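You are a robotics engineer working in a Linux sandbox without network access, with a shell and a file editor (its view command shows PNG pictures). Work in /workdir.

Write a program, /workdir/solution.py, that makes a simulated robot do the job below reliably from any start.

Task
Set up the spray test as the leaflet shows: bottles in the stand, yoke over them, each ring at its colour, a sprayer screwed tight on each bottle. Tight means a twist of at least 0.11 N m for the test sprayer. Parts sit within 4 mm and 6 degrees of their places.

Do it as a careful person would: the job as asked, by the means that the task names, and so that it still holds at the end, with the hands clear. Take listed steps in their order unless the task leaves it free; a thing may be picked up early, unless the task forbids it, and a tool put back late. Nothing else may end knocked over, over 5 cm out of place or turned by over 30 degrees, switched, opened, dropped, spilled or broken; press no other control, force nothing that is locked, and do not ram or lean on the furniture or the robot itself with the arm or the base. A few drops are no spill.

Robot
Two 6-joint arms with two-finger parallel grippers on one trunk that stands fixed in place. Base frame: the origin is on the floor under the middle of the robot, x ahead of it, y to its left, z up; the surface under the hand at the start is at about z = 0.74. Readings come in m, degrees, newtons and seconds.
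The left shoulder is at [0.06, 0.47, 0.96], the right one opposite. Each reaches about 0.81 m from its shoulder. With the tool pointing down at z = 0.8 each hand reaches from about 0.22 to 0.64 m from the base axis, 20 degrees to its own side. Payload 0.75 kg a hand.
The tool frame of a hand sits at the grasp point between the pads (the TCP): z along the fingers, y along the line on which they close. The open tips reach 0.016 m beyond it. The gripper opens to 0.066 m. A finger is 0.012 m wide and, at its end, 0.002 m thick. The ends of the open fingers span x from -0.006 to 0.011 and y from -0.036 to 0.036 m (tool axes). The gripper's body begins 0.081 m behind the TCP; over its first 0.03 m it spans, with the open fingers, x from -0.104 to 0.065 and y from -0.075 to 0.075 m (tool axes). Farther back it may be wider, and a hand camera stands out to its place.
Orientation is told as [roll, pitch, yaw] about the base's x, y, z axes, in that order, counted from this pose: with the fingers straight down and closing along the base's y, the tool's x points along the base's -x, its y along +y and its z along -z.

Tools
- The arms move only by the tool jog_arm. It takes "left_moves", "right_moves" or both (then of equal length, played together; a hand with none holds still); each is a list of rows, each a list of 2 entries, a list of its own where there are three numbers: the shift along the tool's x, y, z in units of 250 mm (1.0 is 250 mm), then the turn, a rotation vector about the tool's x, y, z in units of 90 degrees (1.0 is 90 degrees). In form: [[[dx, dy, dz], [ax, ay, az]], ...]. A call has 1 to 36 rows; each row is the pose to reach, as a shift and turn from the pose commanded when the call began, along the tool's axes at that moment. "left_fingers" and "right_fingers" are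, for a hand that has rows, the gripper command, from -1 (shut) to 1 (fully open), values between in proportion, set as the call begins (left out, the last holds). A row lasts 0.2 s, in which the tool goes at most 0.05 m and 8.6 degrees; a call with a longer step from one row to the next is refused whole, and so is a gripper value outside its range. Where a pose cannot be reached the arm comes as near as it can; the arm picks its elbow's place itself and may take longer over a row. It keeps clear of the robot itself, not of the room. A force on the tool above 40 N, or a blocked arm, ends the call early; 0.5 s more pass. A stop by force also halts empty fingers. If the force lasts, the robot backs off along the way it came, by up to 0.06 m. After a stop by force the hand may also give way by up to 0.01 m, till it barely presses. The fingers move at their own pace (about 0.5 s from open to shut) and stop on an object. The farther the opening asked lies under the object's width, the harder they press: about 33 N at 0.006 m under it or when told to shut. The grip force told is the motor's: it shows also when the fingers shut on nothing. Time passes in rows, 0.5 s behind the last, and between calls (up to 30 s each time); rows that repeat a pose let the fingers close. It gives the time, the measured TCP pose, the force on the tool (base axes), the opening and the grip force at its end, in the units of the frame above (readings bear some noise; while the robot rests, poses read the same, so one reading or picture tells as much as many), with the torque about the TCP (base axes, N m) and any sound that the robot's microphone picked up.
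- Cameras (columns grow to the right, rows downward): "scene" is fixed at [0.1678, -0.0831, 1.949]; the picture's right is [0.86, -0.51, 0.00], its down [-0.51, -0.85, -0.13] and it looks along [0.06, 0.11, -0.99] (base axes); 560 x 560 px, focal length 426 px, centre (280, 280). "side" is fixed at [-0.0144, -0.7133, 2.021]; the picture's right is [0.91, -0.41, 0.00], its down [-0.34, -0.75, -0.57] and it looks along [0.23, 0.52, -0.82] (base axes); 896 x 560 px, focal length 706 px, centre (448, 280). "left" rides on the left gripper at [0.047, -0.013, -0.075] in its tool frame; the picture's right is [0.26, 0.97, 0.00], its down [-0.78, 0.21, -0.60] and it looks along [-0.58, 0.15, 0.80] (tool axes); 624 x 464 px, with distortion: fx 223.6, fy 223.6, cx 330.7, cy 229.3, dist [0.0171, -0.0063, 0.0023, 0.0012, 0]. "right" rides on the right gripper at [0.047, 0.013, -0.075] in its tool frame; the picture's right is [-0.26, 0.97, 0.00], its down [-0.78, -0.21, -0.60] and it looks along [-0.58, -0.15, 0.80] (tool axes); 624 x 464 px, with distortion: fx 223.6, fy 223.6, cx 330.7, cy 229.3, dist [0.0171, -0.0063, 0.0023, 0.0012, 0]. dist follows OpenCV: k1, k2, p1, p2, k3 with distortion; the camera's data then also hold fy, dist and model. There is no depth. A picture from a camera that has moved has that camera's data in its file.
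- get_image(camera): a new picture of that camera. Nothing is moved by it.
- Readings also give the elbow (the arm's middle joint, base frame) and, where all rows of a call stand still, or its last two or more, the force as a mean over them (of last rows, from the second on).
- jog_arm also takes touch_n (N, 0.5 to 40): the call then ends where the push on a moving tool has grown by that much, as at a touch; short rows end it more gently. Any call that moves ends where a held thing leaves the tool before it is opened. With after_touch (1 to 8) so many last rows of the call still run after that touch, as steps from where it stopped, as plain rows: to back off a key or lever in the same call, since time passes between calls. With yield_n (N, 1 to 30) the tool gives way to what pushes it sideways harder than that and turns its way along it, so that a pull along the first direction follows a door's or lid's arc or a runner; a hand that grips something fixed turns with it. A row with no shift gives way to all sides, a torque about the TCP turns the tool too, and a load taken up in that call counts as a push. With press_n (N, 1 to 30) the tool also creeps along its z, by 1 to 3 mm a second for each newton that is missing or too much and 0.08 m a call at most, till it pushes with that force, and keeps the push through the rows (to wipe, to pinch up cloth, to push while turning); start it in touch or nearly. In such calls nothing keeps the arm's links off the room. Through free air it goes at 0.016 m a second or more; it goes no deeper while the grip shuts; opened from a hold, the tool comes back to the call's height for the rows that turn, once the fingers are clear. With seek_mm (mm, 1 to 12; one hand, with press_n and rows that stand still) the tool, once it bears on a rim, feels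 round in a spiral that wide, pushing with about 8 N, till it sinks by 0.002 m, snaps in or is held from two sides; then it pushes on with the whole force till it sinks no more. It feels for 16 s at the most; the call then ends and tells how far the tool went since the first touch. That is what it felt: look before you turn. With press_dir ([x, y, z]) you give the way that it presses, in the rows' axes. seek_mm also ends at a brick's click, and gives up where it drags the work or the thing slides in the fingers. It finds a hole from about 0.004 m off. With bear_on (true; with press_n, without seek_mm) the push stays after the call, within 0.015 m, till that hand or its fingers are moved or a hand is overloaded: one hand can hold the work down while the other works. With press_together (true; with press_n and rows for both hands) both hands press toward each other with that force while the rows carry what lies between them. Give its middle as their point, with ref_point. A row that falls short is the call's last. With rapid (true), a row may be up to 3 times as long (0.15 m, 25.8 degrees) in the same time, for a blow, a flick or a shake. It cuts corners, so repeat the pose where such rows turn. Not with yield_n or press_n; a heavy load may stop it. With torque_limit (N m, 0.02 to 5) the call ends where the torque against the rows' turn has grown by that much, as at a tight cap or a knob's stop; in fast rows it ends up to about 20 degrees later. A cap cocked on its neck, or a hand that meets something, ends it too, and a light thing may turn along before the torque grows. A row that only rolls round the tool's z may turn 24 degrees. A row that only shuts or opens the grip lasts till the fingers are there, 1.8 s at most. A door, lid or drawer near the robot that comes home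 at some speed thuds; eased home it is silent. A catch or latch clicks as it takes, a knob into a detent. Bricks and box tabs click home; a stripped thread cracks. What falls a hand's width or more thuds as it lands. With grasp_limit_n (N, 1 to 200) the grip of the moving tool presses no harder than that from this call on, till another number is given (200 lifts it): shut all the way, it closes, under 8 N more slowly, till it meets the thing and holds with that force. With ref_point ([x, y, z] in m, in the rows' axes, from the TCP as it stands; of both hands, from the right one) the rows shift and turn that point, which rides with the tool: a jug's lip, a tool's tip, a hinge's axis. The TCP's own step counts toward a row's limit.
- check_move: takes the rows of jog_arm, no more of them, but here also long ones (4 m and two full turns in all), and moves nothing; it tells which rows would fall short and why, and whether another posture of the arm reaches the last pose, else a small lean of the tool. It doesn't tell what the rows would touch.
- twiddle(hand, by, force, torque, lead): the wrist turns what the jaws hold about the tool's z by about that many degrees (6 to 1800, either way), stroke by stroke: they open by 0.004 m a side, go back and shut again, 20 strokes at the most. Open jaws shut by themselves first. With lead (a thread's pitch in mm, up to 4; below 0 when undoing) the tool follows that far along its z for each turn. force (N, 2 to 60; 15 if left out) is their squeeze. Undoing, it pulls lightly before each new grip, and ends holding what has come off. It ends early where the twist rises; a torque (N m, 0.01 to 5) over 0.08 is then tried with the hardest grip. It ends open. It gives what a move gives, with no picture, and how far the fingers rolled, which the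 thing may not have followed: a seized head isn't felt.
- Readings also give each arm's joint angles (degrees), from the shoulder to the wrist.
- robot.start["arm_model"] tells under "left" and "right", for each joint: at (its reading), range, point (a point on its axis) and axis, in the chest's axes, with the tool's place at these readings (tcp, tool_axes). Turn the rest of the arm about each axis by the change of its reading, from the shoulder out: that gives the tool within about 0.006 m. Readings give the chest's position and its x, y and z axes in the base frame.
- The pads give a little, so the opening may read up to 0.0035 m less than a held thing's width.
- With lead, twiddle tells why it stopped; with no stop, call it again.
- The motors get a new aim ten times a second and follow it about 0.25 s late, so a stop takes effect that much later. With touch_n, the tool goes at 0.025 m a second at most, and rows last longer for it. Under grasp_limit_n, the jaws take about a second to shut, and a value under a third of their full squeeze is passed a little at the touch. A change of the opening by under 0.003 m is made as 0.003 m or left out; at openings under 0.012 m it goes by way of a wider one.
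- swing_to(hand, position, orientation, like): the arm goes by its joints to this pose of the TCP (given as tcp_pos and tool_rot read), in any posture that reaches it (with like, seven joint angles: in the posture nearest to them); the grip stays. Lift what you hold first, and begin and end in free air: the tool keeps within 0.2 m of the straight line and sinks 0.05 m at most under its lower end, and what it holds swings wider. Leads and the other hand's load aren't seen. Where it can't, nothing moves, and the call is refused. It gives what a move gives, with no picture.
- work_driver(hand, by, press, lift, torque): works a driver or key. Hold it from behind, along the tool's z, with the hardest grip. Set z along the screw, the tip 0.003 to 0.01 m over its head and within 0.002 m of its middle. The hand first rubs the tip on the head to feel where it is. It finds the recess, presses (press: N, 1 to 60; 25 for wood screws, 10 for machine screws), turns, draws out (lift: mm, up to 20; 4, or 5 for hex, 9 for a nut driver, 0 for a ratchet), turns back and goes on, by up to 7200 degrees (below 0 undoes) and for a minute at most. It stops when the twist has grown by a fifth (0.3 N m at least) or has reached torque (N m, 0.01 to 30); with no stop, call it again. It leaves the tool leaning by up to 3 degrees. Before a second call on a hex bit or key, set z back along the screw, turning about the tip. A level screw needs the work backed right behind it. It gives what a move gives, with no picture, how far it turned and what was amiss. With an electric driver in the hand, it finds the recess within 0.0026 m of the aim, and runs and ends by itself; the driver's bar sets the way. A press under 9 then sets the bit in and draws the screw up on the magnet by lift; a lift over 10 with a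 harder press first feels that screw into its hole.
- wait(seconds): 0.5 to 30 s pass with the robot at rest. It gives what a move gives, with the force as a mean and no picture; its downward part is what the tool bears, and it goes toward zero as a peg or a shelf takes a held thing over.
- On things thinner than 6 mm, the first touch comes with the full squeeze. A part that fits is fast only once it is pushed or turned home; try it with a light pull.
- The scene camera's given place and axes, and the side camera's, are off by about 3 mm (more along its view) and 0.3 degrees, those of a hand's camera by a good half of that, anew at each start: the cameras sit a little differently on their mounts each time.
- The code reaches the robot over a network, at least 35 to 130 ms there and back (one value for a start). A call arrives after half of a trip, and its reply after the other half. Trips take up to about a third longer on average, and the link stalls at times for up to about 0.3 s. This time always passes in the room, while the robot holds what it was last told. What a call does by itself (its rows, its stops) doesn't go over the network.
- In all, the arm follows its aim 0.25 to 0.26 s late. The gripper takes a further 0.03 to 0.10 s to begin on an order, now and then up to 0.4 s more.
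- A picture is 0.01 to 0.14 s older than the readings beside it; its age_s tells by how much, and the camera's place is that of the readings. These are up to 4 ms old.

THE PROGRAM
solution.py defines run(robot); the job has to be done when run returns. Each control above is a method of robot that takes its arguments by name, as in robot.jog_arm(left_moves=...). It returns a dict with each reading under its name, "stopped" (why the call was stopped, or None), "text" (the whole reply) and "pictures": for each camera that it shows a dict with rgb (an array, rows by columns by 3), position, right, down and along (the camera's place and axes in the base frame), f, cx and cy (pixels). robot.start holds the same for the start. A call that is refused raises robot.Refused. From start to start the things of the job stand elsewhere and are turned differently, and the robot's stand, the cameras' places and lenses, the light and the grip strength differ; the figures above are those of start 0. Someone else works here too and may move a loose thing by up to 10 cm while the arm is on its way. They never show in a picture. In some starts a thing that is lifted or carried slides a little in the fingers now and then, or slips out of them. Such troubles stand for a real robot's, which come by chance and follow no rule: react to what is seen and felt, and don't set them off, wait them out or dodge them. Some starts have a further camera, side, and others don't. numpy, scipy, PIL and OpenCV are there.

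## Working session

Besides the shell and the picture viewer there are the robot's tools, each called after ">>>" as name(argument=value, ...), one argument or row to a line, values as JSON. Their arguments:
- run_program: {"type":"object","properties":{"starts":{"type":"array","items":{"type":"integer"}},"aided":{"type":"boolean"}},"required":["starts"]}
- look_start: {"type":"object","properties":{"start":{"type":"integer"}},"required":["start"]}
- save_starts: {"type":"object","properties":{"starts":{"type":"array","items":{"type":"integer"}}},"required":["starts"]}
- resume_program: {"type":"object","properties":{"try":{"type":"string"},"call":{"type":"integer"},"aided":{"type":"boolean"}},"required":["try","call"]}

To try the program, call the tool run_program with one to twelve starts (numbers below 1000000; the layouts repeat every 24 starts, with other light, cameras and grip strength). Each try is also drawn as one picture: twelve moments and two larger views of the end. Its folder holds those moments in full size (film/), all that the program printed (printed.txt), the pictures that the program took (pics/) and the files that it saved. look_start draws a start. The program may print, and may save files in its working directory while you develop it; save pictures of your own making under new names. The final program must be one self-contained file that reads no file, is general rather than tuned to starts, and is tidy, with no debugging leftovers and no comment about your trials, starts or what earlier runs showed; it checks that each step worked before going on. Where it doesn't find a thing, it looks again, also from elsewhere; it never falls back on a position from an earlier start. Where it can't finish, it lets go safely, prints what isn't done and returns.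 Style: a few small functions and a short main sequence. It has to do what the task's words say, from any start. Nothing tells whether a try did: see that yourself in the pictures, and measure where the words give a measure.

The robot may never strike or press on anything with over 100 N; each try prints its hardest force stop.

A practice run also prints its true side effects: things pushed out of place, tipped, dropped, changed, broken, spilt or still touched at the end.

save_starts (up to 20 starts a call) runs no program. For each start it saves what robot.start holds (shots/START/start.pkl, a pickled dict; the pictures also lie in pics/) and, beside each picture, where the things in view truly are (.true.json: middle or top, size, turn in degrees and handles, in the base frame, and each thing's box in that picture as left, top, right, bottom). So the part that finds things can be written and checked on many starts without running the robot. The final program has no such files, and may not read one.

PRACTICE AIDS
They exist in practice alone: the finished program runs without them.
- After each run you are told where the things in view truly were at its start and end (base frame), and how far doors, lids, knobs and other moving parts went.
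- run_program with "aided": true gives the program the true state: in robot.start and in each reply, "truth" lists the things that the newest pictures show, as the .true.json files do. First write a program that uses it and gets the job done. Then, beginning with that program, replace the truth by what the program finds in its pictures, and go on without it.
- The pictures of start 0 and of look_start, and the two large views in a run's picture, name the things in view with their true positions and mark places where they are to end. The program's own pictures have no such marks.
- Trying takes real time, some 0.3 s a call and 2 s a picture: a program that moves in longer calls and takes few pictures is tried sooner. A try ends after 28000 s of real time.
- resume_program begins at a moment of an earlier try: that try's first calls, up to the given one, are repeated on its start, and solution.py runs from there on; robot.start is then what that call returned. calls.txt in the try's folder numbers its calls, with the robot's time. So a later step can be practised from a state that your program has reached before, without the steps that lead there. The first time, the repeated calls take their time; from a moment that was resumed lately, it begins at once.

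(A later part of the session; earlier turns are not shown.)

```bash
cd /workdir; cat src/a_core.py src/b_shapes.py
```

```text
import itertools

import cv2
import numpy as np
from scipy.spatial import cKDTree
from scipy.spatial.transform import Rotation

cv2.setNumThreads(1)
rad, deg, norm, inv = np.radians, np.degrees, np.linalg.norm, np.linalg.inv
X, Y, Z = np.eye(3)
TABLE = 0.74
rng = np.random.default_rng(1)


class Setback(Exception):
    """A step did not go as planned; the parts have to be looked at anew."""


# ---------------------------------------------------------------- poses (4 x 4 matrices, or stacks of them)

def pose(p=(0, 0, 0), R=np.eye(3)):
    M = np.zeros(np.broadcast_shapes(np.shape(p)[:-1], np.shape(R)[:-2]) + (4, 4))
    M[..., :3, :3], M[..., :3, 3], M[..., 3, 3] = R, p, 1
    return M


def shift(x=0.0, y=0.0, z=0.0):
    return pose(np.stack(np.broadcast_arrays(x, y, z), -1))


def turn(axis, angle):
    """Pose that turns by angle (rad) about the axis 0, 1 or 2."""
    M = pose(np.zeros(np.shape(angle) + (3,)))
    i, j = (axis + 1) % 3, (axis + 2) % 3
    M[..., i, i] = M[..., j, j] = np.cos(angle)
    M[..., j, i] = np.sin(angle)
    M[..., i, j] = -M[..., j, i]
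    return M


def gap(A, B):
    """Shift and rotation vector, in the room's axes, that take pose A to pose B."""
    R = B[..., :3, :3] @ A[..., :3, :3].swapaxes(-1, -2)
    return np.concatenate([B[..., :3, 3] - A[..., :3, 3], Rotation.from_matrix(R).as_rotvec()], -1)


def nudge(M, v):
    """The pose M shifted and turned about its own origin, in the room's axes."""
    return pose(M[..., :3, 3] + v[..., :3], Rotation.from_rotvec(v[..., 3:]).as_matrix() @ M[..., :3, :3])


def carry(M, points):
    offset = M[..., None, :3, 3] if M.ndim > 2 else M[:3, 3]
    return np.asarray(points) @ M[..., :3, :3].swapaxes(-1, -2) + offset


def unit(v):
    return v / (norm(v, axis=-1, keepdims=True) + 1e-12)


def wrap(angle, period=2 * np.pi):
    return (angle + period / 2) % period - period / 2


def heading(M):
    return np.arctan2(M[..., 1, 0], M[..., 0, 0])


def lean(M):
    return np.arccos(np.clip(M[..., 2, 2], -1, 1))


def grid(*axes):
    """Every combination of the given values, as one flat array for each axis."""
    return [a.ravel() for a in np.meshgrid(*axes, indexing='ij')]


DOWN = turn(1, np.pi)


def hand_pose(p, yaw=0.0, tilt=0.0):
    """Tool pose at p: fingers down, then tipped by tilt toward the direction yaw."""
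    return pose(p) @ turn(2, yaw) @ turn(1, -tilt) @ DOWN


# ---------------------------------------------------------------- kinematics of the right arm; the left is its mirror image

SHOULDER = np.array([0.06, -0.47, 0.96])
UPPER_ARM, CROOK, FOREARM, HAND = 0.30585, rad(11.227), 0.3, 0.1997
LIMITS = rad([[-95, 120], [-85, 66], [28, 168], [-165, 165], [12, 119], [-168, 168]])
AXES = (2, 1, 1, 0, 1, 0)
LINKS = (pose(SHOULDER), pose(), turn(1, CROOK) @ shift(z=UPPER_ARM) @ turn(1, -CROOK - np.pi / 2), shift(FOREARM), pose(), pose())
FLANGE = shift(HAND) @ turn(1, np.pi / 2)


def chain(q):
    """The six joint frames and the tool frame."""
    M, frames = pose(), []
    for link, axis, angle in zip(LINKS, AXES, np.moveaxis(q, -1, 0)):
        M = M @ link @ turn(axis, angle)
        frames.append(M)
    return np.array(frames + [M @ FLANGE])


def posture(M):
    """Joint angles for a tool pose, with the elbow up and the wrist bent forward; NaN where out of reach."""
    R = M[..., :3, :3] @ FLANGE[:3, :3].T
    x, y, z = np.moveaxis(M[..., :3, 3] - R[..., 0] * HAND - SHOULDER, -1, 0)
    cosine = (x * x + y * y + z * z - UPPER_ARM ** 2 - FOREARM ** 2) / (2 * UPPER_ARM * FOREARM)
    bend, waist = np.arccos(np.where(np.abs(cosine) < 1, cosine, np.nan)), np.arctan2(y, x)
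    upper = np.arctan2(np.hypot(x, y), z) - np.arctan2(FOREARM * np.sin(bend), UPPER_ARM + FOREARM * np.cos(bend))
    W = (turn(1, np.pi / 2 - upper - bend) @ turn(2, -waist))[..., :3, :3] @ R
    return np.stack([waist, upper - CROOK, bend + CROOK, np.arctan2(W[..., 1, 0], -W[..., 2, 0]),
                     np.arccos(np.clip(W[..., 0, 0], -1, 1)), np.arctan2(W[..., 0, 1], W[..., 0, 2])], -1)


def friction_band(q):
    """Middle and half width of the band in which sag and friction leave each joint, counted from its command."""
    frames = chain(q)
    upper, fore = np.sin(q[1] + CROOK), np.cos(q[1] + q[2] - np.pi / 2)
    along = frames[6, :3, 2]
    out = along @ frames[0, :3, 0]
    roll, pitch = (np.cross(along, -Z) @ frames[k, :3, AXES[k]] for k in (3, 4))
    rising = np.array([-0.22, -0.28 + 0.42 * upper + 0.21 * fore + 0.15 * out, -0.97 + 0.9 * fore,
                       -0.16 + 0.75 * roll, -0.21 + 0.3 * pitch, -0.33])
    falling = np.array([0.18, 1.55 + 1.74 * upper + 0.1 * fore + 0.12 * out, 0.23 + 0.63 * fore,
                        0.13 + 0.75 * roll, 0.21 + 0.3 * pitch, 0.2])
    return rad(rising + falling) / 2, rad(falling - rising) / 2
from a_core import *


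# ---------------------------------------------------------------- shapes (written in mm)

def outline(a, b, r, z=0.0, n=6):
    """Rectangle of half sides a and b with corners of radius r at height z; a circle where a = b = r."""
    t = (np.arange(4 * n) + 0.5) * np.pi / 2 / n
    corners = np.c_[np.cos(t), np.sin(t)]
    return np.c_[np.sign(corners) * [a - r, b - r] + corners * r * 2 / (1 + np.cos(t[0])), z + 0 * t]


def lathe(*profile, at=(0, 0), n=6):
    return np.array([outline(r, r, r, z, n) for r, z in profile]) + [*at, 0]


def box(a, b, low, high, at=(0, 0)):
    return np.array([outline(a, b, 0, z, 1) for z in (low, high)]) + [*at, 0]


def bar(*sections):
    """Solid through rectangles, each given by (x, z) of two opposite sides and its half width."""
    return np.array([[(x0, -w, z0), (x0, w, z0), (x1, w, z1), (x1, -w, z1)] for x0, z0, x1, z1, w in sections], float)


def skin(rings):
    """Outward-facing triangles of the solid that runs through these outlines."""
    a, b = rings[:-1], np.roll(rings, -1, 1)[:-1]
    c, d = np.roll(rings, -1, 1)[1:], rings[1:]
    faces = [np.stack(f, -2).reshape(-1, 3, 3) for f in ((a, b, c), (a, c, d))]
    if not np.allclose(rings[0], rings[-1]):
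        faces += [np.stack(np.broadcast_arrays(r[0], r[1:-1], r[2:]), 1) for r in (rings[0][::-1], rings[-1])]
    faces = np.concatenate(faces)
    return faces if np.linalg.det(faces).sum() > 0 else faces[:, ::-1]


def normals(faces):
    return np.cross(faces[:, 1] - faces[:, 0], faces[:, 2] - faces[:, 0])


def spread_along(a, b, step):
    n = max(1, round(norm(b - a) / step))
    return a + (b - a) * ((np.arange(n) + 0.5) / n)[:, None]


def sprinkle(faces, step):
    """Evenly spread points on triangles."""
    area = norm(normals(faces), axis=1) / 2
    n = int(6 * area.sum() / step ** 2) + 8
    k = rng.choice(len(faces), n, p=area / area.sum())
    points = np.einsum('nk,nkd->nd', rng.dirichlet([1, 1, 1], n), faces[k])
    return points[np.unique(np.floor(points / step + 0.5) @ [1, 1e3, 1e6], return_index=True)[1]]


class Shape:
    """Coloured solids, with lines and coloured spots drawn on their upper faces; a spot of no colour is a hole."""

    def __init__(self, solids, lines=(), spots=(), step=0.004):
        self.solids = [skin(rings / 1000) for rings, _ in solids]
        self.faces = np.concatenate(self.solids)
        rows = [row for faces in self.solids for row in self.folds(faces, 0.7 * step)]
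        for line, drawn in [*((line, True) for line in lines), *spots]:
            for a, b in zip(line / 1000, np.roll(line / 1000, -1, 0)):
                wall = Z if drawn else np.cross(Z, unit(b - a))
                rows += [(p, unit(b - a), Z, wall, X * bool(drawn)) for p in spread_along(a, b, 0.7 * step)]
        self.edges = rng.permutation(np.array(rows))
        patches = [sprinkle(faces, step) for faces in self.solids]
        self.points = np.concatenate(patches)
        self.colours = np.repeat([colour for _, colour in solids], [len(patch) for patch in patches]).astype('U8')
        for rim, colour in spots:
            self.colours[self.within(rim)] = colour
        self.cut([rim for rim, colour in spots if not colour])
        self.middle = (self.faces.min((0, 1)) + self.faces.max((0, 1))) / 2
        self.radius = norm(self.faces - self.middle, axis=2).max()
        self.palette = sorted(set(self.colours) - {''})
        groups = [rng.permutation(self.points[self.colours == colour]) for colour in self.palette]
        sizes = np.sqrt([len(group) for group in groups])
        groups = [group[:int(130 * size / sizes.sum())] for group, size in zip(groups, sizes)] or [np.zeros((0, 3))]
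        self.probes = np.concatenate(groups), np.repeat(np.arange(len(groups)), [len(group) for group in groups])

    def within(self, rim):
        return np.all(np.cross(np.roll(rim, -1, 0) - rim, self.points[:, None] * 1000 - rim)[..., 2] > 0, 1)

    def cut(self, rims):
        for rim in rims:
            outside = ~self.within(rim)
            self.points, self.colours = self.points[outside], self.colours[outside]

    @staticmethod
    def folds(faces, step):
        """Points on the edges: place, direction, both faces' normals, and X where the edge is sharp."""
        sides = {}
        for face, normal in zip(faces.round(7), unit(normals(faces))):
            for a, b in zip(face, np.roll(face, 1, 0)):
                sides.setdefault(frozenset((tuple(a), tuple(b))), []).append(normal)
        for ends, pair in sides.items():
            if len(ends) == len(pair) == 2 and pair[0] @ pair[1] < 0.997:
                a, b = np.array(sorted(ends))
                for p in spread_along(a, b, step):
                    yield p, unit(b - a), *pair, X * (pair[0] @ pair[1] < 0.6)


LANES = {'blue': (54, 54), 'red': (54, -54), 'green': (-54, 54), 'yellow': (-54, -54)}

STAND = Shape([(box(86, 112, 8, 34), 'grey'), (box(86, 132, 0, 8), 'dark')]
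              + [(lathe((9, 34), (9, 93.3), (r, 93.3), (r, 106), at=(0, y), n=3), '') for r, y in ((3.7, 100), (5.6, -100))],
              [outline(23, 23, 0, 32, 1) + [x, y, 0] for x, y in LANES.values()])
STAND.cut([outline(25, 25, 0, 0, 1) + [x, y, 0] for x, y in LANES.values()])
RACK = Shape([(box(22, 115, 106, 112), ''), (box(26, 135, 0, 8), 'dark')] + [(box(22, 3, 8, 106, (0, y)), '') for y in (112, -112)])
RACK.cut([outline(8, 8, 8) + [0, y, 0] for y in (-84, -28, 28, 84)])
LEAFLET = Shape([(bar((-95.5, 0, -93, 0, 210), (54, 265, 56, 264, 210)), 'pale'), (box(95, 210, 0, 1), '')], step=0.008)
BOTTLE = Shape([(np.array([*(outline(a, a, r, z) for a, r, z in ((20.8, 7, 0), (22, 7, 3), (22, 7, 70), (19.9, 9, 76))),
                           *lathe((13.35, 81.5), (13.25, 110), (12.35, 111.5), (12.35, 114))]), 'pale')], [outline(10.3, 10.3, 10.3, 114)])
YOKE = Shape([(box(81.8, 111.7, 0, 6), 'dark'), (lathe((6, 6), (6, 18), (10, 18), (10, 38), (8.3, 40), n=4), '')],
             spots=[(outline(r, r, r, 6) + [0, y, 0], '') for r, y in ((5.2, 100), (6.9, -100))]
             + [(outline(15.2, 15.2, 15.2, 6) + [x, y, 0], '') for x, y in LANES.values()]
             + [(outline(9.8, 9.8, 9.8, 6) + [x, np.sign(y) * 92.3, 0], colour) for colour, (x, y) in LANES.items()])
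RINGS = {colour: Shape([(lathe((18.5, 0), (18.5, 10), (14.75, 10), (14.75, 0), (18.5, 0)), colour)], step=0.003) for colour in LANES}
SPRAYER = Shape([(bar(*((x, low, x, high, w) for x, low, high, w in (
    (-30.6, 43.7, 44.3, 10.4), (-27.2, 34.7, 60.4, 12), (-23.8, 25.4, 62, 12.7), (-18.4, 25.2, 64.6, 13.6), (-6, 24.4, 62, 13.8),
    (9.8, 25.6, 58.6, 13.5), (21, 31.3, 56.2, 11.7), (29, 34, 54.7, 10.3)))), 'white'),
    (lathe((15.7, 0), (15.7, 15.8), (9.2, 15.8), (9.2, 24.5)), 'white'),
    (lathe((2, -95), (2, 0), n=2), 'white'),
    (np.array([outline(9.1, 9.1, 4.1, x, 2) for x in (31, 44)])[..., ::-1] + [0, 0, 43.8], 'purple'),
    (bar((19.7, 29, 25.4, 31, 7.3), (23.9, 17, 29, 19, 7.3), (29.8, 8, 33.3, 11, 7.3), (35.5, 2.3, 40.6, 3.7, 7.3)), 'purple')], step=0.003)
FINGER = Shape([(np.array([[(x0, y0, z), (x1, y0, z), (x1, y1, z), (x0, y1, z)] for z, x0, x1, y0, y1 in (
    (16, -5, 10, -1, 4), (0, -9, 12, 0, 10), (-25, -19, 19, 2, 23), (-58, -31, 31, 4, 31), (-77, -32, 32, 4, 31))], float), '')], step=0.03)
PALM = Shape([(box(33, 78, -112, -79, (-2, 0)), ''), (box(34, 32, -215, -112), ''), (box(44, 24, -145, -98, (-75, 0)), ''),
              (box(22, 28, -135, -92, (52, 0)), '')], step=0.03)
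LIMB = Shape([(box(45, 55, -30, 330), '')], step=0.05)
PLATFORM = Shape([(box(210, 606, 767, 830, (-33, 0)), '')], step=0.1)
```

```bash
cd /workdir; cat src/c_vision.py
```

```text
from b_shapes import *


# ---------------------------------------------------------------- pictures

# Bounds on log(red / green), log(green / blue) and log brightness, each counted from the table top's.
COLOURS = {'purple': ((-0.12, -3, -3), (0.12, -0.42, 1)), 'blue': ((-2, -3, -3), (-0.13, -0.36, 1)),
           'green': ((-3, -0.05, -3), (-0.22, 2, 1)), 'red': ((0.18, -0.4, -3), (3, 0.2, 1)),
           'yellow': ((-0.15, 0.2, -3), (0.22, 3, 1)), 'pale': ((-0.11, -0.18, -0.7), (-0.015, -0.05, 1)),
           'white': ((-0.13, -0.36, -0.7), (-0.03, -0.14, 1)), 'grey': ((-0.17, -0.32, -0.5), (-0.06, -0.15, 0.15)),
           'dark': ((-0.17, -0.32, -3), (-0.03, -0.1, -0.42))}
DULL = ('pale', 'white', 'grey', 'dark')


class Thing:
    def __init__(self, name, shape, place=None):
        self.name, self.shape, self.pose, self.last, self.share = name, shape, place, place, 0.0
        self.turned = self.tight = False
        self.spots, self.shunts = np.zeros((0, 4, 4)), 0

    def points(self):
        return carry(self.pose, self.shape.points)

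    def middle(self):
        return carry(self.pose, self.shape.middle)

    def forget(self):
        if self.pose is not None:
            self.pose, self.last = None, self.pose


def cast(faces, points):
    """For points in a camera's frame, the share of the way to each at which the first face is met."""
    faces = faces[np.linalg.det(faces) < -1e-16]
    if not len(faces):
        return np.full(len(points), np.inf)
    a, b, c = (points.astype(np.float32) @ rows.T for rows in inv(faces).transpose(2, 0, 1).astype(np.float32))
    return 1 / np.where(np.minimum(np.minimum(a, b), c) >= 0, a + b + c, 0).max(1).clip(1e-9)


def camera_pose(picture):
    axes = np.transpose([picture[k] for k in ('right', 'down', 'along')])
    return pose(picture['position'], Rotation.from_matrix(axes).as_matrix())


class View:
    """A picture, the place it was taken from, and the parts of the robot that stand in it."""

    def __init__(self, picture, place, table=None):
        self.pose, self.screens = place, []
        self.f, self.centre = picture['f'], np.array([picture['cx'], picture['cy']]) - 0.5
        self.rgb = picture['rgb']
        self.size = np.array(self.rgb.shape[1::-1])
        if picture.get('dist') is not None:
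            K = np.array([[self.f, 0, self.centre[0]], [0, self.f, self.centre[1]], [0, 0, 1]])
            maps = cv2.initUndistortRectifyMap(K, np.array(picture['dist']), None, K, self.size, cv2.CV_32FC2)
            self.rgb = cv2.remap(self.rgb, *maps, cv2.INTER_CUBIC, borderMode=cv2.BORDER_REPLICATE)
        soft = cv2.GaussianBlur(self.rgb.astype(np.float32), (0, 0), 0.65)
        lab = cv2.cvtColor(soft / 255, cv2.COLOR_RGB2Lab) * np.float32([1, 1.5, 1.5])
        gx, gy = (cv2.Scharr(lab, -1, *d, scale=1 / 32) for d in ((1, 0), (0, 1)))
        self.tensor = np.dstack([(gx * gx).sum(2), (gx * gy).sum(2), (gy * gy).sum(2)])
        r, g, b = np.log(soft[::2, ::2] + 6).transpose(2, 0, 1)
        self.tint = np.dstack([r - g, g - b, (r + g + b) / 3])
        self.glare = soft[::2, ::2].min(2) > 238
        self.table = self.table_tint() if table is None else table
        self.depths = {}

    def table_tint(self):
        x, y = grid(np.arange(0.25, 0.7, 0.01), np.arange(-0.5, 0.5, 0.01))
        pixels = self.pixels(self.local(np.c_[x, y, TABLE + 0 * x]))
        tint = self.tint[tuple((pixels[self.inside(pixels)] / 2).astype(int).T[::-1])]
        warm = (tint[:, 1] > np.percentile(tint[:, 1], 90) - 0.06) & (tint[:, 2] > np.percentile(tint[:, 2], 90) - 0.5)
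        return np.median(tint[warm], 0)

    def local(self, points):
        return carry(inv(self.pose), points)

    def pixels(self, local):
        return local[..., :2] * (self.f / np.maximum(local[..., 2:], 1e-4)) + self.centre

    def rays(self, pixels):
        return np.c_[(pixels - self.centre) / self.f, np.ones(len(pixels))]

    def inside(self, pixels, border=5):
        return np.all((pixels > border) & (pixels < self.size - 1 - border), -1)

    def hidden(self, points, things, slack=0.003):
        """Which points lie behind one of these things or a part of the robot."""
        local = self.local(points)
        distance = norm(local, axis=1)
        hidden = np.zeros(len(points), bool)
        for thing in [*self.screens, *things]:
            M = inv(self.pose) @ thing.pose
            middle, radius = carry(M, thing.shape.middle), thing.shape.radius
            near = ~hidden & (norm(np.cross(local, middle), axis=1) < radius * distance) & (norm(middle) - radius < distance)
            if near.any():
                hidden[near] = cast(carry(M, thing.shape.faces), local[near]) < 1 - slack / distance[near]
        return hidden

    def depth(self, thing):
        """Window of the half-size picture that a thing takes up, and its depth there."""
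        M = inv(self.pose) @ thing.pose
        if id(thing) not in self.depths or np.abs(self.depths[id(thing)][0] - M).max() > 1e-3:
            depth = np.full(self.tint.shape[:2], np.inf, np.float32)
            for faces in (carry(M, faces) for faces in thing.shape.solids):
                pixels = self.pixels(faces.reshape(-1, 3)) / 2
                (u0, v0), (u1, v1) = np.clip([pixels.min(0), pixels.max(0) + 2], 0, depth.shape[::-1]).astype(int)
                if faces[..., 2].max() > 0 and u1 > u0 and v1 > v0:
                    v, u = grid(np.arange(v0, v1), np.arange(u0, u1))
                    depth[v, u] = np.minimum(depth[v, u], cast(faces, self.rays(np.c_[u, v] * 2.0)))
            u, v, w, h = cv2.boundingRect((depth < 10).astype(np.uint8))
            self.depths[id(thing)] = M, np.s_[v:v + h, u:u + w], depth[v:v + h, u:u + w].copy()
        return self.depths[id(thing)][1:]

    def evidence(self, colours, known):
        """Maps of how far each pixel speaks for each colour, leaving aside what the known things explain, and of their depth."""
        maps = []
        for colour in colours:
            low, high = np.array(COLOURS[colour]) + self.table
            margin = np.minimum(self.tint - low, high - self.tint) / ([0.02, 0.03, 0.15] if colour in DULL else [0.05, 0.1, 0.2])
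            maps.append(np.where(self.glare & (colour in ('pale', 'white')), 0.6, margin.min(2).clip(-0.6, 1)).astype(np.float32))
        nearest = np.full(self.tint.shape[:2], np.inf, np.float32)
        for thing in [*self.screens, *known]:
            window, depth = self.depth(thing)
            nearest[window] = np.minimum(nearest[window], depth)
            for colour, values in zip(colours, maps):
                if colour in DULL or colour in thing.shape.palette or thing.shape is LEAFLET:
                    values[window][depth < 10] = values[window][depth < 10].clip(None, 0.2)
        return np.array(maps), nearest

    def edges(self, thing, others, most=350, framed=True):
        """Points and directions of the thing's edges that can be seen from here, in its own frame."""
        p, along, first, second, sharp = thing.shape.edges.transpose(1, 0, 2)
        sight = carry(inv(thing.pose), self.pose[:3, 3]) - p
        first, second = (first * sight).sum(1) > 0, (second * sight).sum(1) > 0
        k = np.flatnonzero((first != second) | (first & (sharp[:, 0] > 0)))[:3 * most]
        k = k[np.abs((unit(sight[k]) * along[k]).sum(1)) < 0.97]
        k = k[self.inside(self.pixels(self.local(carry(thing.pose, p[k]))))] if framed else k
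        k = k[~self.hidden(carry(thing.pose, p[k]), [thing, *others])][:most]
        return p[k], along[k]

    def across(self, place, points, along):
        """Pixels of edge points, the direction across each edge, and how a shift in the room moves it that way."""
        local = self.local(carry(place, points))
        pixels = self.pixels(local)
        d = unit(self.pixels(self.local(carry(place, points + 1e-4 * along))) - pixels)
        n = np.c_[-d[:, 1], d[:, 0]]
        z = local[:, 2:].clip(1e-3)
        return pixels, n, (np.c_[n, -(n * local[:, :2] / z).sum(1)] * self.f / z) @ self.pose[:3, :3].T

    def match(self, pixels, n, reach):
        """How far along n the likeliest edge of the picture lies from each pixel, and how clear it is (0 to 1)."""
        s = np.arange(-np.ceil(2.5 * reach + 1), np.ceil(2.5 * reach + 1) + 0.1, 0.5)
        samples = (pixels[:, None] + s[:, None] * n[:, None]).astype(np.float32)
        xx, xy, yy = cv2.remap(self.tensor, samples, None, cv2.INTER_CUBIC).transpose(2, 0, 1)
        square = (xx * n[:, :1] ** 2 + 2 * xy * n[:, :1] * n[:, 1:] + yy * n[:, 1:] ** 2).clip(0)
        g = np.sqrt(square)
        clear = (g - np.sqrt((xx + yy - square).clip(0)) - 0.3).clip(0)
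        clear = (clear / (clear + 1.5))[:, 1:-1] * (g[:, 1:-1] >= np.maximum(g[:, :-2], g[:, 2:]))
        i, k = np.arange(len(n)), (clear * np.exp(-0.5 * (s[1:-1] / reach) ** 2)).argmax(1)
        a, b, c = g[i, k], g[i, k + 1], g[i, k + 2]
        return s[k + 1] + 0.25 * (a - c) / np.minimum(a - 2 * b + c, -1e-6) * (clear[i, k] > 0), clear[i, k]

    def pull(self, place, edges, reach):
        """How a thing's pose would have to change to fit the picture: Jacobian, misses and weights."""
        pixels, n, lever = self.across(place, *edges)
        return np.c_[lever, np.cross(edges[0] @ place[:3, :3].T, lever)], *self.match(pixels, n, reach)


# ---------------------------------------------------------------- fitting shapes to pictures

def spread(mm, degrees):
    """Uncertainty of a pose: mm along and degrees about three axes, each one number or three."""
    return np.r_[np.broadcast_to(mm, 3) / 1000, rad(np.broadcast_to(degrees, 3))]


FREE = spread(30, 30)
STANDING = spread((30, 30, 0.3), (0.2, 0.2, 30))


class Fit:
    """Moves a thing till its edges lie on those in the views, keeping within doubt (told in a frame) of where it was."""

    def __init__(self, thing, views, others, doubt=FREE, frame=None, reaches=(4, 3, 2, 1.5, 1, 1)):
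        start, root = thing.pose, np.eye(6)
        if frame is not None:
            root[:3, 3:] = np.cross(np.eye(3), start[:3, 3] - frame[:3, 3])
            root = np.kron(np.eye(2), frame[:3, :3].T) @ root
        prior = root.T / doubt ** 2 @ root
        self.share, self.count, self.information = 0.0, 0, np.zeros((6, 6))
        for k, reach in enumerate(reaches):
            if k % 2 == 0:
                seen = [(view, edges) for view in views for edges in [view.edges(thing, others)] if len(edges[0]) > 8]
            if not seen:
                return
            J, miss, clear = (np.concatenate(a) for a in zip(*(view.pull(thing.pose, edges, reach) for view, edges in seen)))
            step, offset = np.zeros(6), gap(start, thing.pose)
            for _ in range(4):
                weighted = J.T * clear / 4 / (1 + ((miss - J @ step) / reach) ** 2) ** 2
                step = np.linalg.solve(weighted @ J + prior, weighted @ miss - prior @ offset)
            thing.pose = nudge(thing.pose, step)
        self.share, self.count = np.mean((clear > 0.2) & (np.abs(miss - J @ step) < np.maximum(0.9, 0.0006 * norm(J[:, :3], axis=1)))), len(miss)
        self.information = weighted @ J


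class Search:
    """Finds a shape in several views by its colours."""

    def __init__(self, shape, views, known):
        self.shape, self.views, self.known = shape, views, known
        self.maps = [view.evidence(shape.palette, known) for view in views]

    def votes(self, points, colours):
        """Sum over the views of what speaks for these colours at these points, and the number of views that see each."""
        total, count = np.zeros((2, *points.shape[:-1]), np.float32)
        for view, (maps, nearest) in zip(self.views, self.maps):
            M = np.float32(np.array([[view.f / 2, 0, view.centre[0] / 2 + 0.5], [0, view.f / 2, view.centre[1] / 2 + 0.5], [0, 0, 1]])
                           @ inv(view.pose)[:3])
            u, v, z = (M[:, :3] @ np.float32(points).reshape(-1, 3).T + M[:, 3:]).reshape(3, *total.shape)
            z = np.maximum(z, 1e-3)
            u, v, (h, w) = u / z, v / z, nearest.shape
            seen = (u > 0) & (u < w) & (v > 0) & (v < h)
            index = (v.astype(np.int32) * w + u.astype(np.int32)) * seen
            seen &= z < nearest.take(index) + 0.004
            total += maps.take(index + colours * (h * w)) * seen
            count += seen
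        return total, count

    def score(self, poses):
        points, colours = self.shape.probes
        batches = np.array_split(poses, len(poses) // 2000 + 1)
        return np.concatenate([self.votes(carry(M, points), colours)[0].mean(1) for M in batches])

    def agreement(self, place):
        """Mean evidence for the shape at this place (-0.6 to 1), and from how many views it is seen on average."""
        total, count = self.votes(carry(place, self.shape.probes[0]), self.shape.probes[1])
        return total.sum() / max(count.sum(), 1), count.mean()

    def climb(self, poses, doubt, keep=5):
        """The best few of these poses, each improved by ever smaller random steps."""
        points, best = self.shape.probes[0], []
        ranked = poses[np.argsort(-self.score(poses))[:300]]
        while len(ranked) and len(best) < keep:
            best.append(ranked[0] @ pose(self.shape.middle))
            ranked = ranked[norm(carry(ranked, points) - carry(ranked[0], points), axis=2).mean(1) > 0.4 * self.shape.radius]
        best = np.array(best)
        for size in np.geomspace(1, 0.12, 9):
            steps = rng.normal(0, size, (len(best), 70, 6)) * doubt
            steps[:, 0] = 0
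            tries = nudge(np.repeat(best, 70, 0), steps.reshape(-1, 6))
            scores = self.score(tries @ pose(-self.shape.middle)).reshape(-1, 70)
            best = tries[scores.argmax(1) + 70 * np.arange(len(best))]
        return best @ pose(-self.shape.middle)

    def best(self, poses, doubt, frame=None):
        """The one of these poses that fits best by edges and colours once it is fitted, as a thing."""
        found = []
        for place in poses:
            thing = Thing('', self.shape, place)
            thing.share = Fit(thing, self.views, self.known, doubt, frame, (5, 4, 3, 2, 1.5, 1)).share
            found.append((thing, thing.share + 0.3 * self.agreement(thing.pose)[0]))
        return max(found, key=lambda row: row[1])[0]


class OutlineSearch(Search):
    """Finds a large shape by its edges, too; from the typical pose it shows about the same ones."""

    def __init__(self, shape, views, known, typical):
        super().__init__(shape, views, known)
        self.fields = []
        for view in views:
            xx, xy, yy = view.tensor.transpose(2, 0, 1)
            field = cv2.GaussianBlur(np.dstack([xx - yy, 2 * xy]) / (xx + yy + 9)[..., None], (0, 0), 1.8)
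            self.fields.append((field.view(np.complex64)[..., 0], *view.edges(Thing('', shape, typical), [], 110, False)))

    def score(self, poses):
        total = 0.15 * super().score(poses)
        for view, (field, points, along) in zip(self.views, self.fields):
            for batch in np.array_split(np.arange(len(poses)), len(poses) // 2000 + 1):
                a, b = (view.pixels(view.local(carry(poses[batch], p))) for p in (points, points + 0.001 * along))
                u, v = np.moveaxis(np.clip(a + 0.5, 0, view.size - 1).astype(int), 2, 0)
                total[batch] -= ((field[v, u] * (unit(b - a) @ [1, -1j]) ** 2).real * view.inside(a)).sum(1) / 110
        return total
```

```bash
cd /workdir; cat src/d_arm.py src/e_cell.py
```

```text
from c_vision import *


# ---------------------------------------------------------------- arms

OPEN = 0.066
ARM_DOUBT = np.r_[rad([0.8, 0.8, 0.8, 2, 2, 2]), spread(10, (0.5, 0.5, 1)), spread(1.8, 0.2)]


def hand_balls():
    """Balls (x, y, z, radius) that cover one finger, counted from its inner face, and those that cover the rest of the hand."""
    layers = ((14, -4, 9, 0, 3), (10, -5, 9, 0.3, 4.5), (5, -7, 10, 0.8, 7), (-2, -9, 11, 1.5, 10), (-12, -13, 14, 2.3, 15),
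              (-25, -18, 18, 3.4, 22), (-42, -25, 24, 5, 28), (-62, -32, 32, 6, 29))
    finger = [(x, y0 + r, z, r) for z, x0, x1, y0, y1 in layers for r in [(y1 - y0) / 2]
              for x in np.linspace(x0 + r, x1 - r, max(2, int((x1 - x0) / (1.6 * r))))]
    body = [(x, y, -93, 19) for y in np.linspace(-60, 60, 7) for x in (-14, 12)]
    body += [(x, side * y, z, r) for x, y, z, r in ((50, 13, -83, 15), (48, 8, -105, 20), (-80, 12, -118, 22), (-97, 12, -120, 22))
             for side in (1, -1)]
    body += [(-22, 0, -112, 24), (5, 0, -118, 26), (0, 0, -145, 28), (-55, 0, -122, 20)]
    return np.array(finger) / 1000, np.array(body) / 1000


FINGER_BALLS, BODY_BALLS = hand_balls()


def gripper_balls(width):
    finger = FINGER_BALLS + [0, width / 2, 0, 0]
    return np.concatenate([BODY_BALLS, finger, finger * [1, -1, 1, 1]])


def finger_poses(width):
    return [np.diag([1.0, side, 1, 1]) @ shift(y=width / 2) for side in (1, -1)]


class Arm:
    """One arm. Poses are true ones: errors holds what its joints, its base and its camera are off by."""

    def __init__(self, robot, side):
        self.robot, self.side = robot, side
        self.flip = np.diag([1.0, -1 if side == 'left' else 1, 1, 1])
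        self.errors, self.bias = np.zeros(18), np.zeros((2, 6))
        self.read(robot.start)
        self.mount = inv(self.nominal(self.q)) @ camera_pose(robot.start['pictures'][side])
        self.goal, self.aim, self.sure = self.q, self.nominal(self.q), False
        self.load = self.hold = self.grasp = self.origin = None

    def nominal(self, q):
        return self.flip @ chain(q)[6] @ self.flip

    def base(self, errors=None):
        return nudge(pose(), (self.errors if errors is None else errors)[6:12])

    def frames(self, q, errors=None):
        errors = self.errors if errors is None else errors
        return self.base(errors) @ self.flip @ chain(q + errors[:6]) @ self.flip

    def tool(self, q=None):
        return self.frames(self.q if q is None else q)[6]

    def camera(self, q, errors=None):
        return self.frames(q, errors)[6] @ nudge(self.mount, (self.errors if errors is None else errors)[12:])

    def solve(self, M):
        """Joint readings at which the tool has this pose; NaN where there are none."""
        q = posture(self.flip @ inv(self.base()) @ M @ self.flip) - self.errors[:6]
        return np.where(np.all((q > LIMITS[:, 0]) & (q < LIMITS[:, 1]), -1, keepdims=True), q, np.nan)

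    def body(self, q, width):
        """The arm as things that hide others in a picture."""
        F = self.frames(q)
        fingers = [Thing('finger', FINGER, F[6] @ M) for M in finger_poses(width)]
        return fingers + [Thing('palm', PALM, F[6]), Thing('upper arm', LIMB, F[1] @ turn(1, CROOK)),
                          Thing('forearm', LIMB, F[2] @ turn(1, np.pi / 2))]

    def track(self, M):
        """Refines the joint readings, which are told coarsely, with the tool pose as read."""
        F, weights = chain(self.q), np.array([10, 10, 10, 1, 1, 1])
        axes = F[np.arange(6), :3, AXES]
        J = np.c_[np.cross(axes, F[6, :3, 3] - F[:6, :3, 3]), axes] * weights
        self.q = self.q + np.linalg.solve(J @ J.T + 0.5 * np.eye(6), J @ (gap(F[6], self.flip @ M @ self.flip) * weights))

    def read(self, reply):
        value = {key[len(self.side) + 1:]: v for key, v in reply.items() if key.startswith(self.side + '_')}
        self.q, self.width, self.force = rad(np.delete(value['joint angles'], 2)), value['gripper_width'], np.array(value['ft_force'])
        self.track(pose(value['tcp_pos'], Rotation.from_euler('xyz', value['tool_rot'], degrees=True).as_matrix()) @ DOWN)
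        if getattr(self, 'load', None):
            self.load.pose = self.tool() @ inv(self.grasp)

    def command(self, q, way=0.0):
        """What to ask of the joints so that they come to q while turning the given ways (-1 to 1)."""
        middle, half = friction_band(q)
        return q - middle + way * half - (self.bias[0] * (1 + way) + self.bias[1] * (1 - way)) / 2

    def anchor(self):
        """Commands the present pose outright, so that the shifts of later calls count from a known one."""
        q = self.command(np.clip(self.q, *LIMITS.T))
        M = self.nominal(q)
        try:
            self.read(self.robot.swing_to(hand=self.side, position=M[:3, 3].tolist(), like=np.insert(deg(q), 2, 0).tolist(),
                                          orientation=Rotation.from_matrix((M @ DOWN)[:3, :3]).as_euler('xyz', degrees=True).tolist()))
            self.aim, self.sure, self.goal = M, True, self.q
        except self.robot.Refused:
            pass

    def send(self, commands, **options):
        poses, last = [], self.aim
        for M in self.nominal(np.array(commands)):
            step = gap(last, M)
            n = int(max(norm(step[:3]) / 0.048, norm(step[3:]) / rad(8.4))) + 1
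            poses, last = poses + [nudge(last, step * k / n) for k in range(1, n + 1)], M
        for i in range(0, len(poses), 36):
            rows = gap(pose(), inv(self.aim) @ poses[i:i + 36]).reshape(-1, 2, 3) / [[0.25], [np.pi / 2]]
            reply = self.robot.jog_arm(**{self.side + '_moves': rows.tolist()}, **options)
            self.read(reply)
            self.aim = poses[i:i + 36][-1]
            if reply['stopped'] or 'out of reach' in reply['text']:
                self.aim, self.goal, self.sure = self.nominal(self.command(self.q)), self.q, False
                raise Setback(f'the {self.side} arm was stopped: {reply["stopped"] or "out of reach"}')

    def pace(self, path, speed):
        """Joint angles along a path, one set for each row, slowing down toward its end."""
        path = np.array([self.goal, *path])
        q = np.concatenate([np.linspace(a, b, 12, endpoint=False) for a, b in zip(path, path[1:])] + [path[-1:]])
        M = self.nominal(q)
        steps = gap(M[:-1], M[1:])
        s = np.r_[0, np.cumsum(np.maximum(norm(steps[:, :3], axis=1), norm(steps[:, 3:], axis=1) * 0.3) + 1e-9)]
        marks, step = [s[-1]], 0.0012
        while marks[-1] > step:
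            marks.append(marks[-1] - step)
            step = min(step * 1.7, speed)
        return np.transpose([np.interp(marks[::-1], s, column) for column in q.T])

    def follow(self, path, speed=0.04, learn=0.25):
        """Goes along a path of joint angles, making up for sag and friction."""
        commands, last, way = [], self.q, np.zeros(6)
        for q in self.pace(path, speed):
            way, last = np.clip(way + (q - last) / rad(0.08), -1, 1), q
            commands.append(self.command(q, way))
        self.goal = last
        self.send(commands + [commands[-1], self.command(last)])
        miss = np.clip(self.q - last, -rad(0.5), rad(0.5))
        self.bias += learn * miss * np.maximum([way, -way], 0)

    def line(self, target, speed=0.015, learn=0.25):
        """Moves the tool straight to a pose."""
        start = self.tool(self.goal)
        step = gap(start, target)
        n = int(max(norm(step[:3]) / 0.012, norm(step[3:]) / 0.08)) + 1
        path = self.solve(nudge(start, step * np.linspace(0, 1, n + 1)[1:, None]))
        if np.isnan(path).any():
            raise Setback(f'the {self.side} arm cannot go straight there')
        self.follow(path, speed, learn)

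    def miss(self):
        """Shift and turn that the tool is off its goal."""
        return gap(self.tool(self.goal), self.tool())

    def feel(self, target, stage=0.015):
        """Moves the tool straight to a pose in short stages; gives how far from it something held the tool back, else 0."""
        start = self.tool(self.goal)
        way = gap(start, target)
        n = int(norm(way[:3]) / stage) + 1
        for k in range(1, n + 1):
            self.line(nudge(start, way * k / n), 0.007, 0.0)
            note('   feel miss', self.miss()[:3] * 1000, deg(self.miss()[3:]), 'force', self.force)
            if self.miss()[:3] @ unit(way[:3]) < -0.006:
                self.goal = self.q
                return norm(gap(self.tool(), target)[:3])
        return 0.0

    def grip(self, width):
        self.goal = self.q
        self.send([self.command(self.goal)] * 3, **{self.side + '_fingers': float(np.clip(2 * width / OPEN - 1, -1, 1))})


# ---------------------------------------------------------------- keeping clear

def travel(a, b):
    """About how far the arm's parts sweep between two sets of joint angles, in units of half a metre."""
    return norm((a - b) * [1, 1, 0.8, 0.45, 0.45, 0.3], axis=-1)


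class Room:
    """Distances from an arm to the things on the table, the table itself, the robot and its other arm."""

    def __init__(self, arm, clouds, other):
        self.arm, self.cloud = arm, np.concatenate(clouds)
        self.tree = cKDTree(self.cloud, balanced_tree=False, compact_nodes=False)
        self.top = self.cloud[:, 2].max()
        self.other = cKDTree(np.concatenate([thing.points() for thing in other]))

    def distance(self, points):
        """From points to the things and the table; all that is beyond 0.08 m counts as that."""
        distance = np.minimum(points[..., 2] - TABLE, 0.08)
        low = (points[..., 2] < self.top + 0.08) & (distance > 0)
        distance[low] = np.minimum(distance[low], self.tree.query(points[low], distance_upper_bound=0.08)[0])
        return distance

    def clearance(self, q, balls):
        """For each set of joint angles, the least room around the forearm and the balls that ride with the tool."""
        F = self.arm.frames(q)
        elbow, wrist = F[2, :, None, :3, 3], F[4, :, None, :3, 3]
        hand = carry(F[6], balls[:, :3])
        centres = np.concatenate([hand, elbow + (wrist - elbow) * np.linspace(0.2, 1.06, 7)[:, None]], 1)
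        radii = np.r_[balls[:, 3], [0.047] * 7]
        x, y, z = np.moveaxis(carry(self.arm.flip @ inv(self.arm.base()), centres), -1, 0)
        platform = np.hypot((x - 0.177).clip(0), (z - 0.83).clip(0)) - 0.015
        trunk = np.hypot((np.hypot(x - SHOULDER[0], y - SHOULDER[1]) - 0.09).clip(0), (z - 1.02).clip(0))
        room = (np.minimum(np.minimum(platform, trunk), self.distance(centres)) - radii).min(1)
        for a, b, radius in ((elbow, wrist, 0.018), (F[1, :, None, :3, 3], elbow, 0.04)):
            t = (((hand - a) * (b - a)).sum(2, keepdims=True) / 0.09).clip(0, 1)
            room = np.minimum(room, 10 * (norm(hand - a - t * (b - a), axis=2) - balls[:, 3] - radius).min(1))
        return np.minimum(room, self.other.query(centres[:, ::4], distance_upper_bound=0.2)[0].min(1) - 0.09)

    def route(self, target, balls):
        """Joint angles to pass through on a short, clear way to the target; None where there is none.
        Ways are grown from both ends till they meet, and may be the narrower the longer that takes."""
        arm, ends = self.arm, np.array([self.arm.goal, target])
        near, margin = self.clearance(ends, balls) - 0.002, 0.018

        def free(a, b):
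            q = np.linspace(a, b, int(travel(a, b) / 0.016) + 2)[::-1]
            allowed = (near + 0.08 * travel(q[:, None], ends)).min(1).clip(None, margin)
            return all(np.all(self.clearance(q[part], balls) > allowed[part]) for part in (np.s_[::6], np.s_[:]))

        def shortened(way):
            k = next(k for k in range(len(way) - 1, 0, -1) if k == 1 or free(way[0], way[k]))
            return [way[0], *(shortened(way[k:]) if k < len(way) - 1 else way[-1:])]

        if free(*ends):
            return [target]
        trees, found = [[[q]] for q in ends], []
        for k in range(1500):
            margin, own, far = max(0.018 - 2e-5 * k, 0.005), trees[k % 2], trees[1 - k % 2]
            way = max((own[i] for i in rng.integers(len(own), size=2)), key=lambda way: arm.tool(way[-1])[2, 3])
            if rng.random() < 0.65:
                q = arm.solve(nudge(arm.tool(way[-1]), rng.normal(size=6) * spread(35, rng.choice([0, 8])) + [0, 0, 0.03, 0, 0, 0]))
            else:
                q = np.clip(way[-1] + (ends[1 - k % 2] - way[-1]) * rng.random(6) + rng.normal([0, -0.2, 0, 0, 0, 0], 0.15), *LIMITS.T)
            if not np.isnan(q[0]) and free(way[-1], q):
                own.append([*way, q])
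                rest = min(far, key=lambda rest: travel(rest[-1], q))
                if free(q, rest[-1]):
                    found.append(np.array(shortened([*way, q, *rest[::-1]][::1 - 2 * (k % 2)])))
            if len(found) > 5 or (found and k > 150):
                return min(found, key=lambda way: np.sum(travel(way[1:], way[:-1]) + 0.1))[1:]
from d_arm import *


# ---------------------------------------------------------------- what is known of the table

PARKED = rad([-65, -20, 105, 0, 92, 0])
EASY = rad([20, 15, 85, 0, 85, 0])
SIGHT = turn(0, rad(-25))  # brings the middle of a hand camera's free field onto its axis


class Cell:
    """The robot, the things as last seen, and the pictures taken since anything was moved."""

    def __init__(self, robot):
        self.robot = robot
        self.arms = [Arm(robot, 'left'), Arm(robot, 'right')]
        self.fixed = {name: camera_pose(p) for name, p in robot.start['pictures'].items() if name not in ('left', 'right')}
        self.tints, self.views, self.fixtures, self.parts = {}, [], [], []
        self.stand = self.leaflet = None
        self.unseen, self.mishaps = [], np.zeros((0, 4, 4))

    def cover(self, height):
        """Keeps the arms above this height while there may be things that are not known, and higher where the leaflet may be."""
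        x, y = grid(np.arange(0.18, 0.9, 0.015), np.arange(-0.7, 0.7, 0.015))
        self.unseen = [np.c_[x, y, np.where((x < 0.56) | (self.leaflet in self.fixtures), height, 1.01)]]

    def things(self, but=()):
        return [thing for thing in self.fixtures + self.parts if thing not in but and thing.pose is not None]

    def over_table(self, points, margin):
        x, y, _ = np.moveaxis(points - self.stand.pose[:3, 3], -1, 0)
        return (x > margin - 0.19) & (x < 0.48 - margin) & (np.abs(y) < 0.6 - margin)

    def wariness(self, tools):
        """A cost for each tool pose that is near those in which something went wrong."""
        near = np.abs(tools[:, None] - self.mishaps)[..., :3, :] < [0.3, 0.3, 0.3, 0.012]
        return 2.0 * near.all((2, 3)).sum(1)

    def room(self, arm, but=(), alone=False, coming=()):
        """The room around an arm, but for some things and with those to come; alone, the other arm counts as parked."""
        other = self.arms[arm is self.arms[0]]
        clouds = [thing.points() for thing in [*self.things([arm.load, *but]), *coming]]
        return Room(arm, clouds + self.unseen, other.body(PARKED if alone else other.q, OPEN))

    def picture(self, camera):
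        """A new view from a fixed camera, given by its name, or from an arm's."""
        name = getattr(camera, 'side', camera)
        picture = self.robot.get_image(camera=name)['pictures'][name]
        if name != camera:
            camera.track(camera_pose(picture) @ inv(camera.mount))
        view = View(picture, self.fixed[name] if name == camera else camera.camera(camera.q), self.tints.get(name))
        view.camera, view.q, view.postures = camera, getattr(camera, 'q', None), [(arm.q, arm.width) for arm in self.arms]
        self.views = self.views[-35:] + [self.screen(view)]
        return view

    def screen(self, view):
        """Tells a view where the robot stood in it."""
        bodies = [arm.body(*state) for arm, state in zip(self.arms, view.postures)]
        view.screens, view.depths = [Thing('platform', PLATFORM, pose()), *bodies[0], *bodies[1]], {}
        return view

    def go(self, arm, q):
        """Takes an arm to these joint angles by a clear way; the other one makes room first."""
        other = self.arms[arm is self.arms[0]]
        if np.abs(other.goal - PARKED).max() > 0.1 and np.abs(q - PARKED).max() > 0.1:
            self.go(other, PARKED)
        if not arm.sure:
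            arm.anchor()
        path = self.room(arm).route(q, carried_balls(arm))
        if path is None:
            raise Setback(f'no clear way for the {arm.side} arm')
        for stop in path:
            arm.follow([stop], 0.028 if arm.load else 0.042)

    def overview(self):
        """Parks both arms and takes a picture with each fixed camera."""
        for arm in self.arms:
            if np.abs(arm.goal - PARKED).max() > 0.1:
                self.go(arm, PARKED)
        return [self.picture(name) for name in self.fixed]


def thinned(shape):
    return shape.points[np.unique(np.floor(shape.points / 0.012) @ [1, 1e3, 1e6], return_index=True)[1]]


def carried_balls(arm):
    balls = gripper_balls(arm.width)
    if arm.load is None:
        return balls
    points = thinned(arm.load.shape)
    return np.r_[balls, np.c_[carry(inv(arm.grasp), points), np.full(len(points), 0.004)]]


def viewpoints(cell, arm, target, near, far, steep=(35, 88), n=1500):
    """Joint angles at which the arm's camera sees the target from between near and far, and the camera's places."""
    azimuth, roll = rng.uniform(-np.pi, np.pi, (2, n))
    cameras = (pose(target) @ turn(2, azimuth) @ turn(1, np.pi / 2 + rad(rng.uniform(*steep, n)))
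               @ shift(z=-rng.uniform(near, far, n)) @ turn(2, roll) @ SIGHT)
    q = arm.solve(cameras @ inv(arm.mount))
    keep = np.flatnonzero(~np.isnan(q[:, 0]) & (np.abs(q[:, 3]) < 2) & (q[:, 4] < 1.9) & (q[:, 2] > 0.6))[:250]
    keep = keep[cell.room(arm).clearance(q[keep], gripper_balls(OPEN)) > 0.025] if len(keep) else keep
    return q[keep], cameras[keep, :3, 3]


def tour(cell, arm, stops):
    """Takes a picture at each of these joint angles, the nearest first."""
    views, stops = [], list(stops)
    while stops:
        try:
            cell.go(arm, stops.pop(np.argmin(travel(np.array(stops), arm.goal))))
            views.append(cell.picture(arm))
        except Setback:
            pass
    return views


def find_upright(shape, views, known, middle, x, y, yaw):
    """Finds a large thing that stands on the table within x, y (m) and yaw (degrees) of the middle pose."""
    x, y, yaw = grid(np.arange(-x, x, 0.01), np.arange(-y, y, 0.01), rad(np.arange(-yaw, yaw + 1, 4)))
    search = OutlineSearch(shape, views, known, middle)
    return search.best(search.climb(middle @ shift(x, y) @ turn(2, yaw), spread((5, 5, 0), (0, 0, 2))), STANDING)


def find_fixtures(cell):
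    """Finds the stand, the rack beside it and the leaflet with the fixed cameras. The stand then counts as exactly known."""
    views = cell.overview()
    cell.stand = find_upright(STAND, views, [], shift(0.43, 0, TABLE), 0.2, 0.3, 12)
    if cell.stand.share < 0.35:
        raise Setback('the stand is not to be seen')
    rack = Thing('rack', RACK, cell.stand.pose @ shift(0.03, -0.305))
    for name, view in zip(cell.fixed, views):
        seen = Thing('stand', STAND, cell.stand.pose)
        Fit(seen, [view], [rack], spread((10, 10, 2), (0.1, 0.1, 0.5)), reaches=(6, 5, 4, 3, 2, 1.5, 1, 1))
        view.pose = cell.fixed[name] = cell.stand.pose @ inv(seen.pose) @ view.pose
        cell.tints[name] = view.table
    cell.fixtures = [cell.stand, rack]
    cell.leaflet = find_upright(LEAFLET, views, cell.fixtures, cell.stand.pose @ shift(0.29), 0.12, 0.25, 28)
    if cell.leaflet.share > 0.35:
        cell.fixtures.append(cell.leaflet)


def stand_sighting(cell, view, rough):
    """The stand's pose in the camera's frame and a square root of what that view tells of it."""
    seen, others = Thing('stand', STAND, cell.stand.pose), cell.things([cell.stand])
    if rough:
        turns = np.c_[np.zeros((600, 3)), rng.normal(0, rad(3), (600, 3))]
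        poses = nudge(view.pose, turns) @ inv(view.pose) @ seen.pose
        search = OutlineSearch(STAND, [view], [], seen.pose)
        seen = search.best(search.climb(poses, spread(3, 1), 2), spread(12, 3))
    fit = Fit(seen, [view], others, spread(8, 2) if rough else spread(3, 0.6), reaches=(4, 3, 2, 1.5, 1, 1) if rough else (1.5, 1, 1))
    values, vectors = np.linalg.eigh(fit.information)
    return inv(view.pose) @ seen.pose, (vectors * np.sqrt(values.clip(0))).T * (fit.share > 0.45), fit.share


def adjust(cell, arm, views, rough):
    """Sets the arm's errors so that all its views show the stand in one place. Gives the number of views that agree."""
    sightings, roots, shares = (np.array(a) for a in zip(*(stand_sighting(cell, view, rough) for view in views)))
    q = np.array([view.q for view in views])

    def misses(errors):
        return np.einsum('kij,kj->ki', roots, gap(cell.stand.pose, arm.camera(q, errors) @ sightings))

    for scale in (300, 30, 10, 4, 3, 3):
        miss = misses(arm.errors)
        weights = 1 / np.sqrt(1 + (miss ** 2).sum(1, keepdims=True) / scale ** 2)
        J = np.array([((misses(arm.errors + step * 1e-3) - miss) * weights).ravel() * 1e3 for step in np.diag(ARM_DOUBT)])
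        arm.errors = arm.errors - ARM_DOUBT * np.linalg.solve(J @ J.T + np.eye(18), J @ (miss * weights).ravel() + arm.errors / ARM_DOUBT)
    for view in views:
        cell.screen(view).pose = arm.camera(view.q)
    note(arm.side, 'shares', shares, 'misses', norm(misses(arm.errors), axis=1))
    return np.sum((shares > 0.45) & (norm(misses(arm.errors), axis=1) < 5))


def calibrate(cell, arm):
    """Looks at the stand from many postures and learns where the hand truly is."""
    views = []
    for count in (9, 5, 5):
        q, _ = viewpoints(cell, arm, carry(cell.stand.pose, [0, 0, 0.034]), 0.22, 0.36, n=5000)
        stops = [view.q for view in views] or [q[0]]
        while len(stops) < len(views) + count:
            stops.append(q[travel(q[:, None], np.array(stops)).min(1).argmax()])
        views += tour(cell, arm, stops[len(views):])
        cell.tints[arm.side] = np.median([view.table for view in views], 0)
        for view in views:
            view.table = cell.tints[arm.side]
        adjust(cell, arm, views, True)
        if adjust(cell, arm, views, False) >= 7:
            return
    raise Setback(f'the {arm.side} camera does not find the stand')


def sweep(cell, arm, targets, near=0.22, far=0.32):
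    """Takes a picture of each of these points, each from as far as may be from where the pictures so far were taken."""
    stops, places = [], [view.pose[:3, 3] for view in cell.views] + [np.zeros(3)]
    for target in targets:
        q, cameras = viewpoints(cell, arm, target, near, far)
        if len(q):
            k = (norm(cameras[:, None] - places, axis=2).min(1).clip(0, 0.2) - 0.06 * travel(q, EASY)).argmax()
            stops, places = stops + [q[k]], places + [cameras[k]]
    return tour(cell, arm, stops)


def table_spots(cell, arm):
    """Points that cover the part of the table on an arm's side."""
    x, y = grid([0.28, 0.42, 0.56], np.array([0.22, 0.48]) * -arm.flip[1, 1])
    return np.c_[x, y + cell.stand.pose[1, 3] / 2, np.full(6, TABLE + 0.03)]
```

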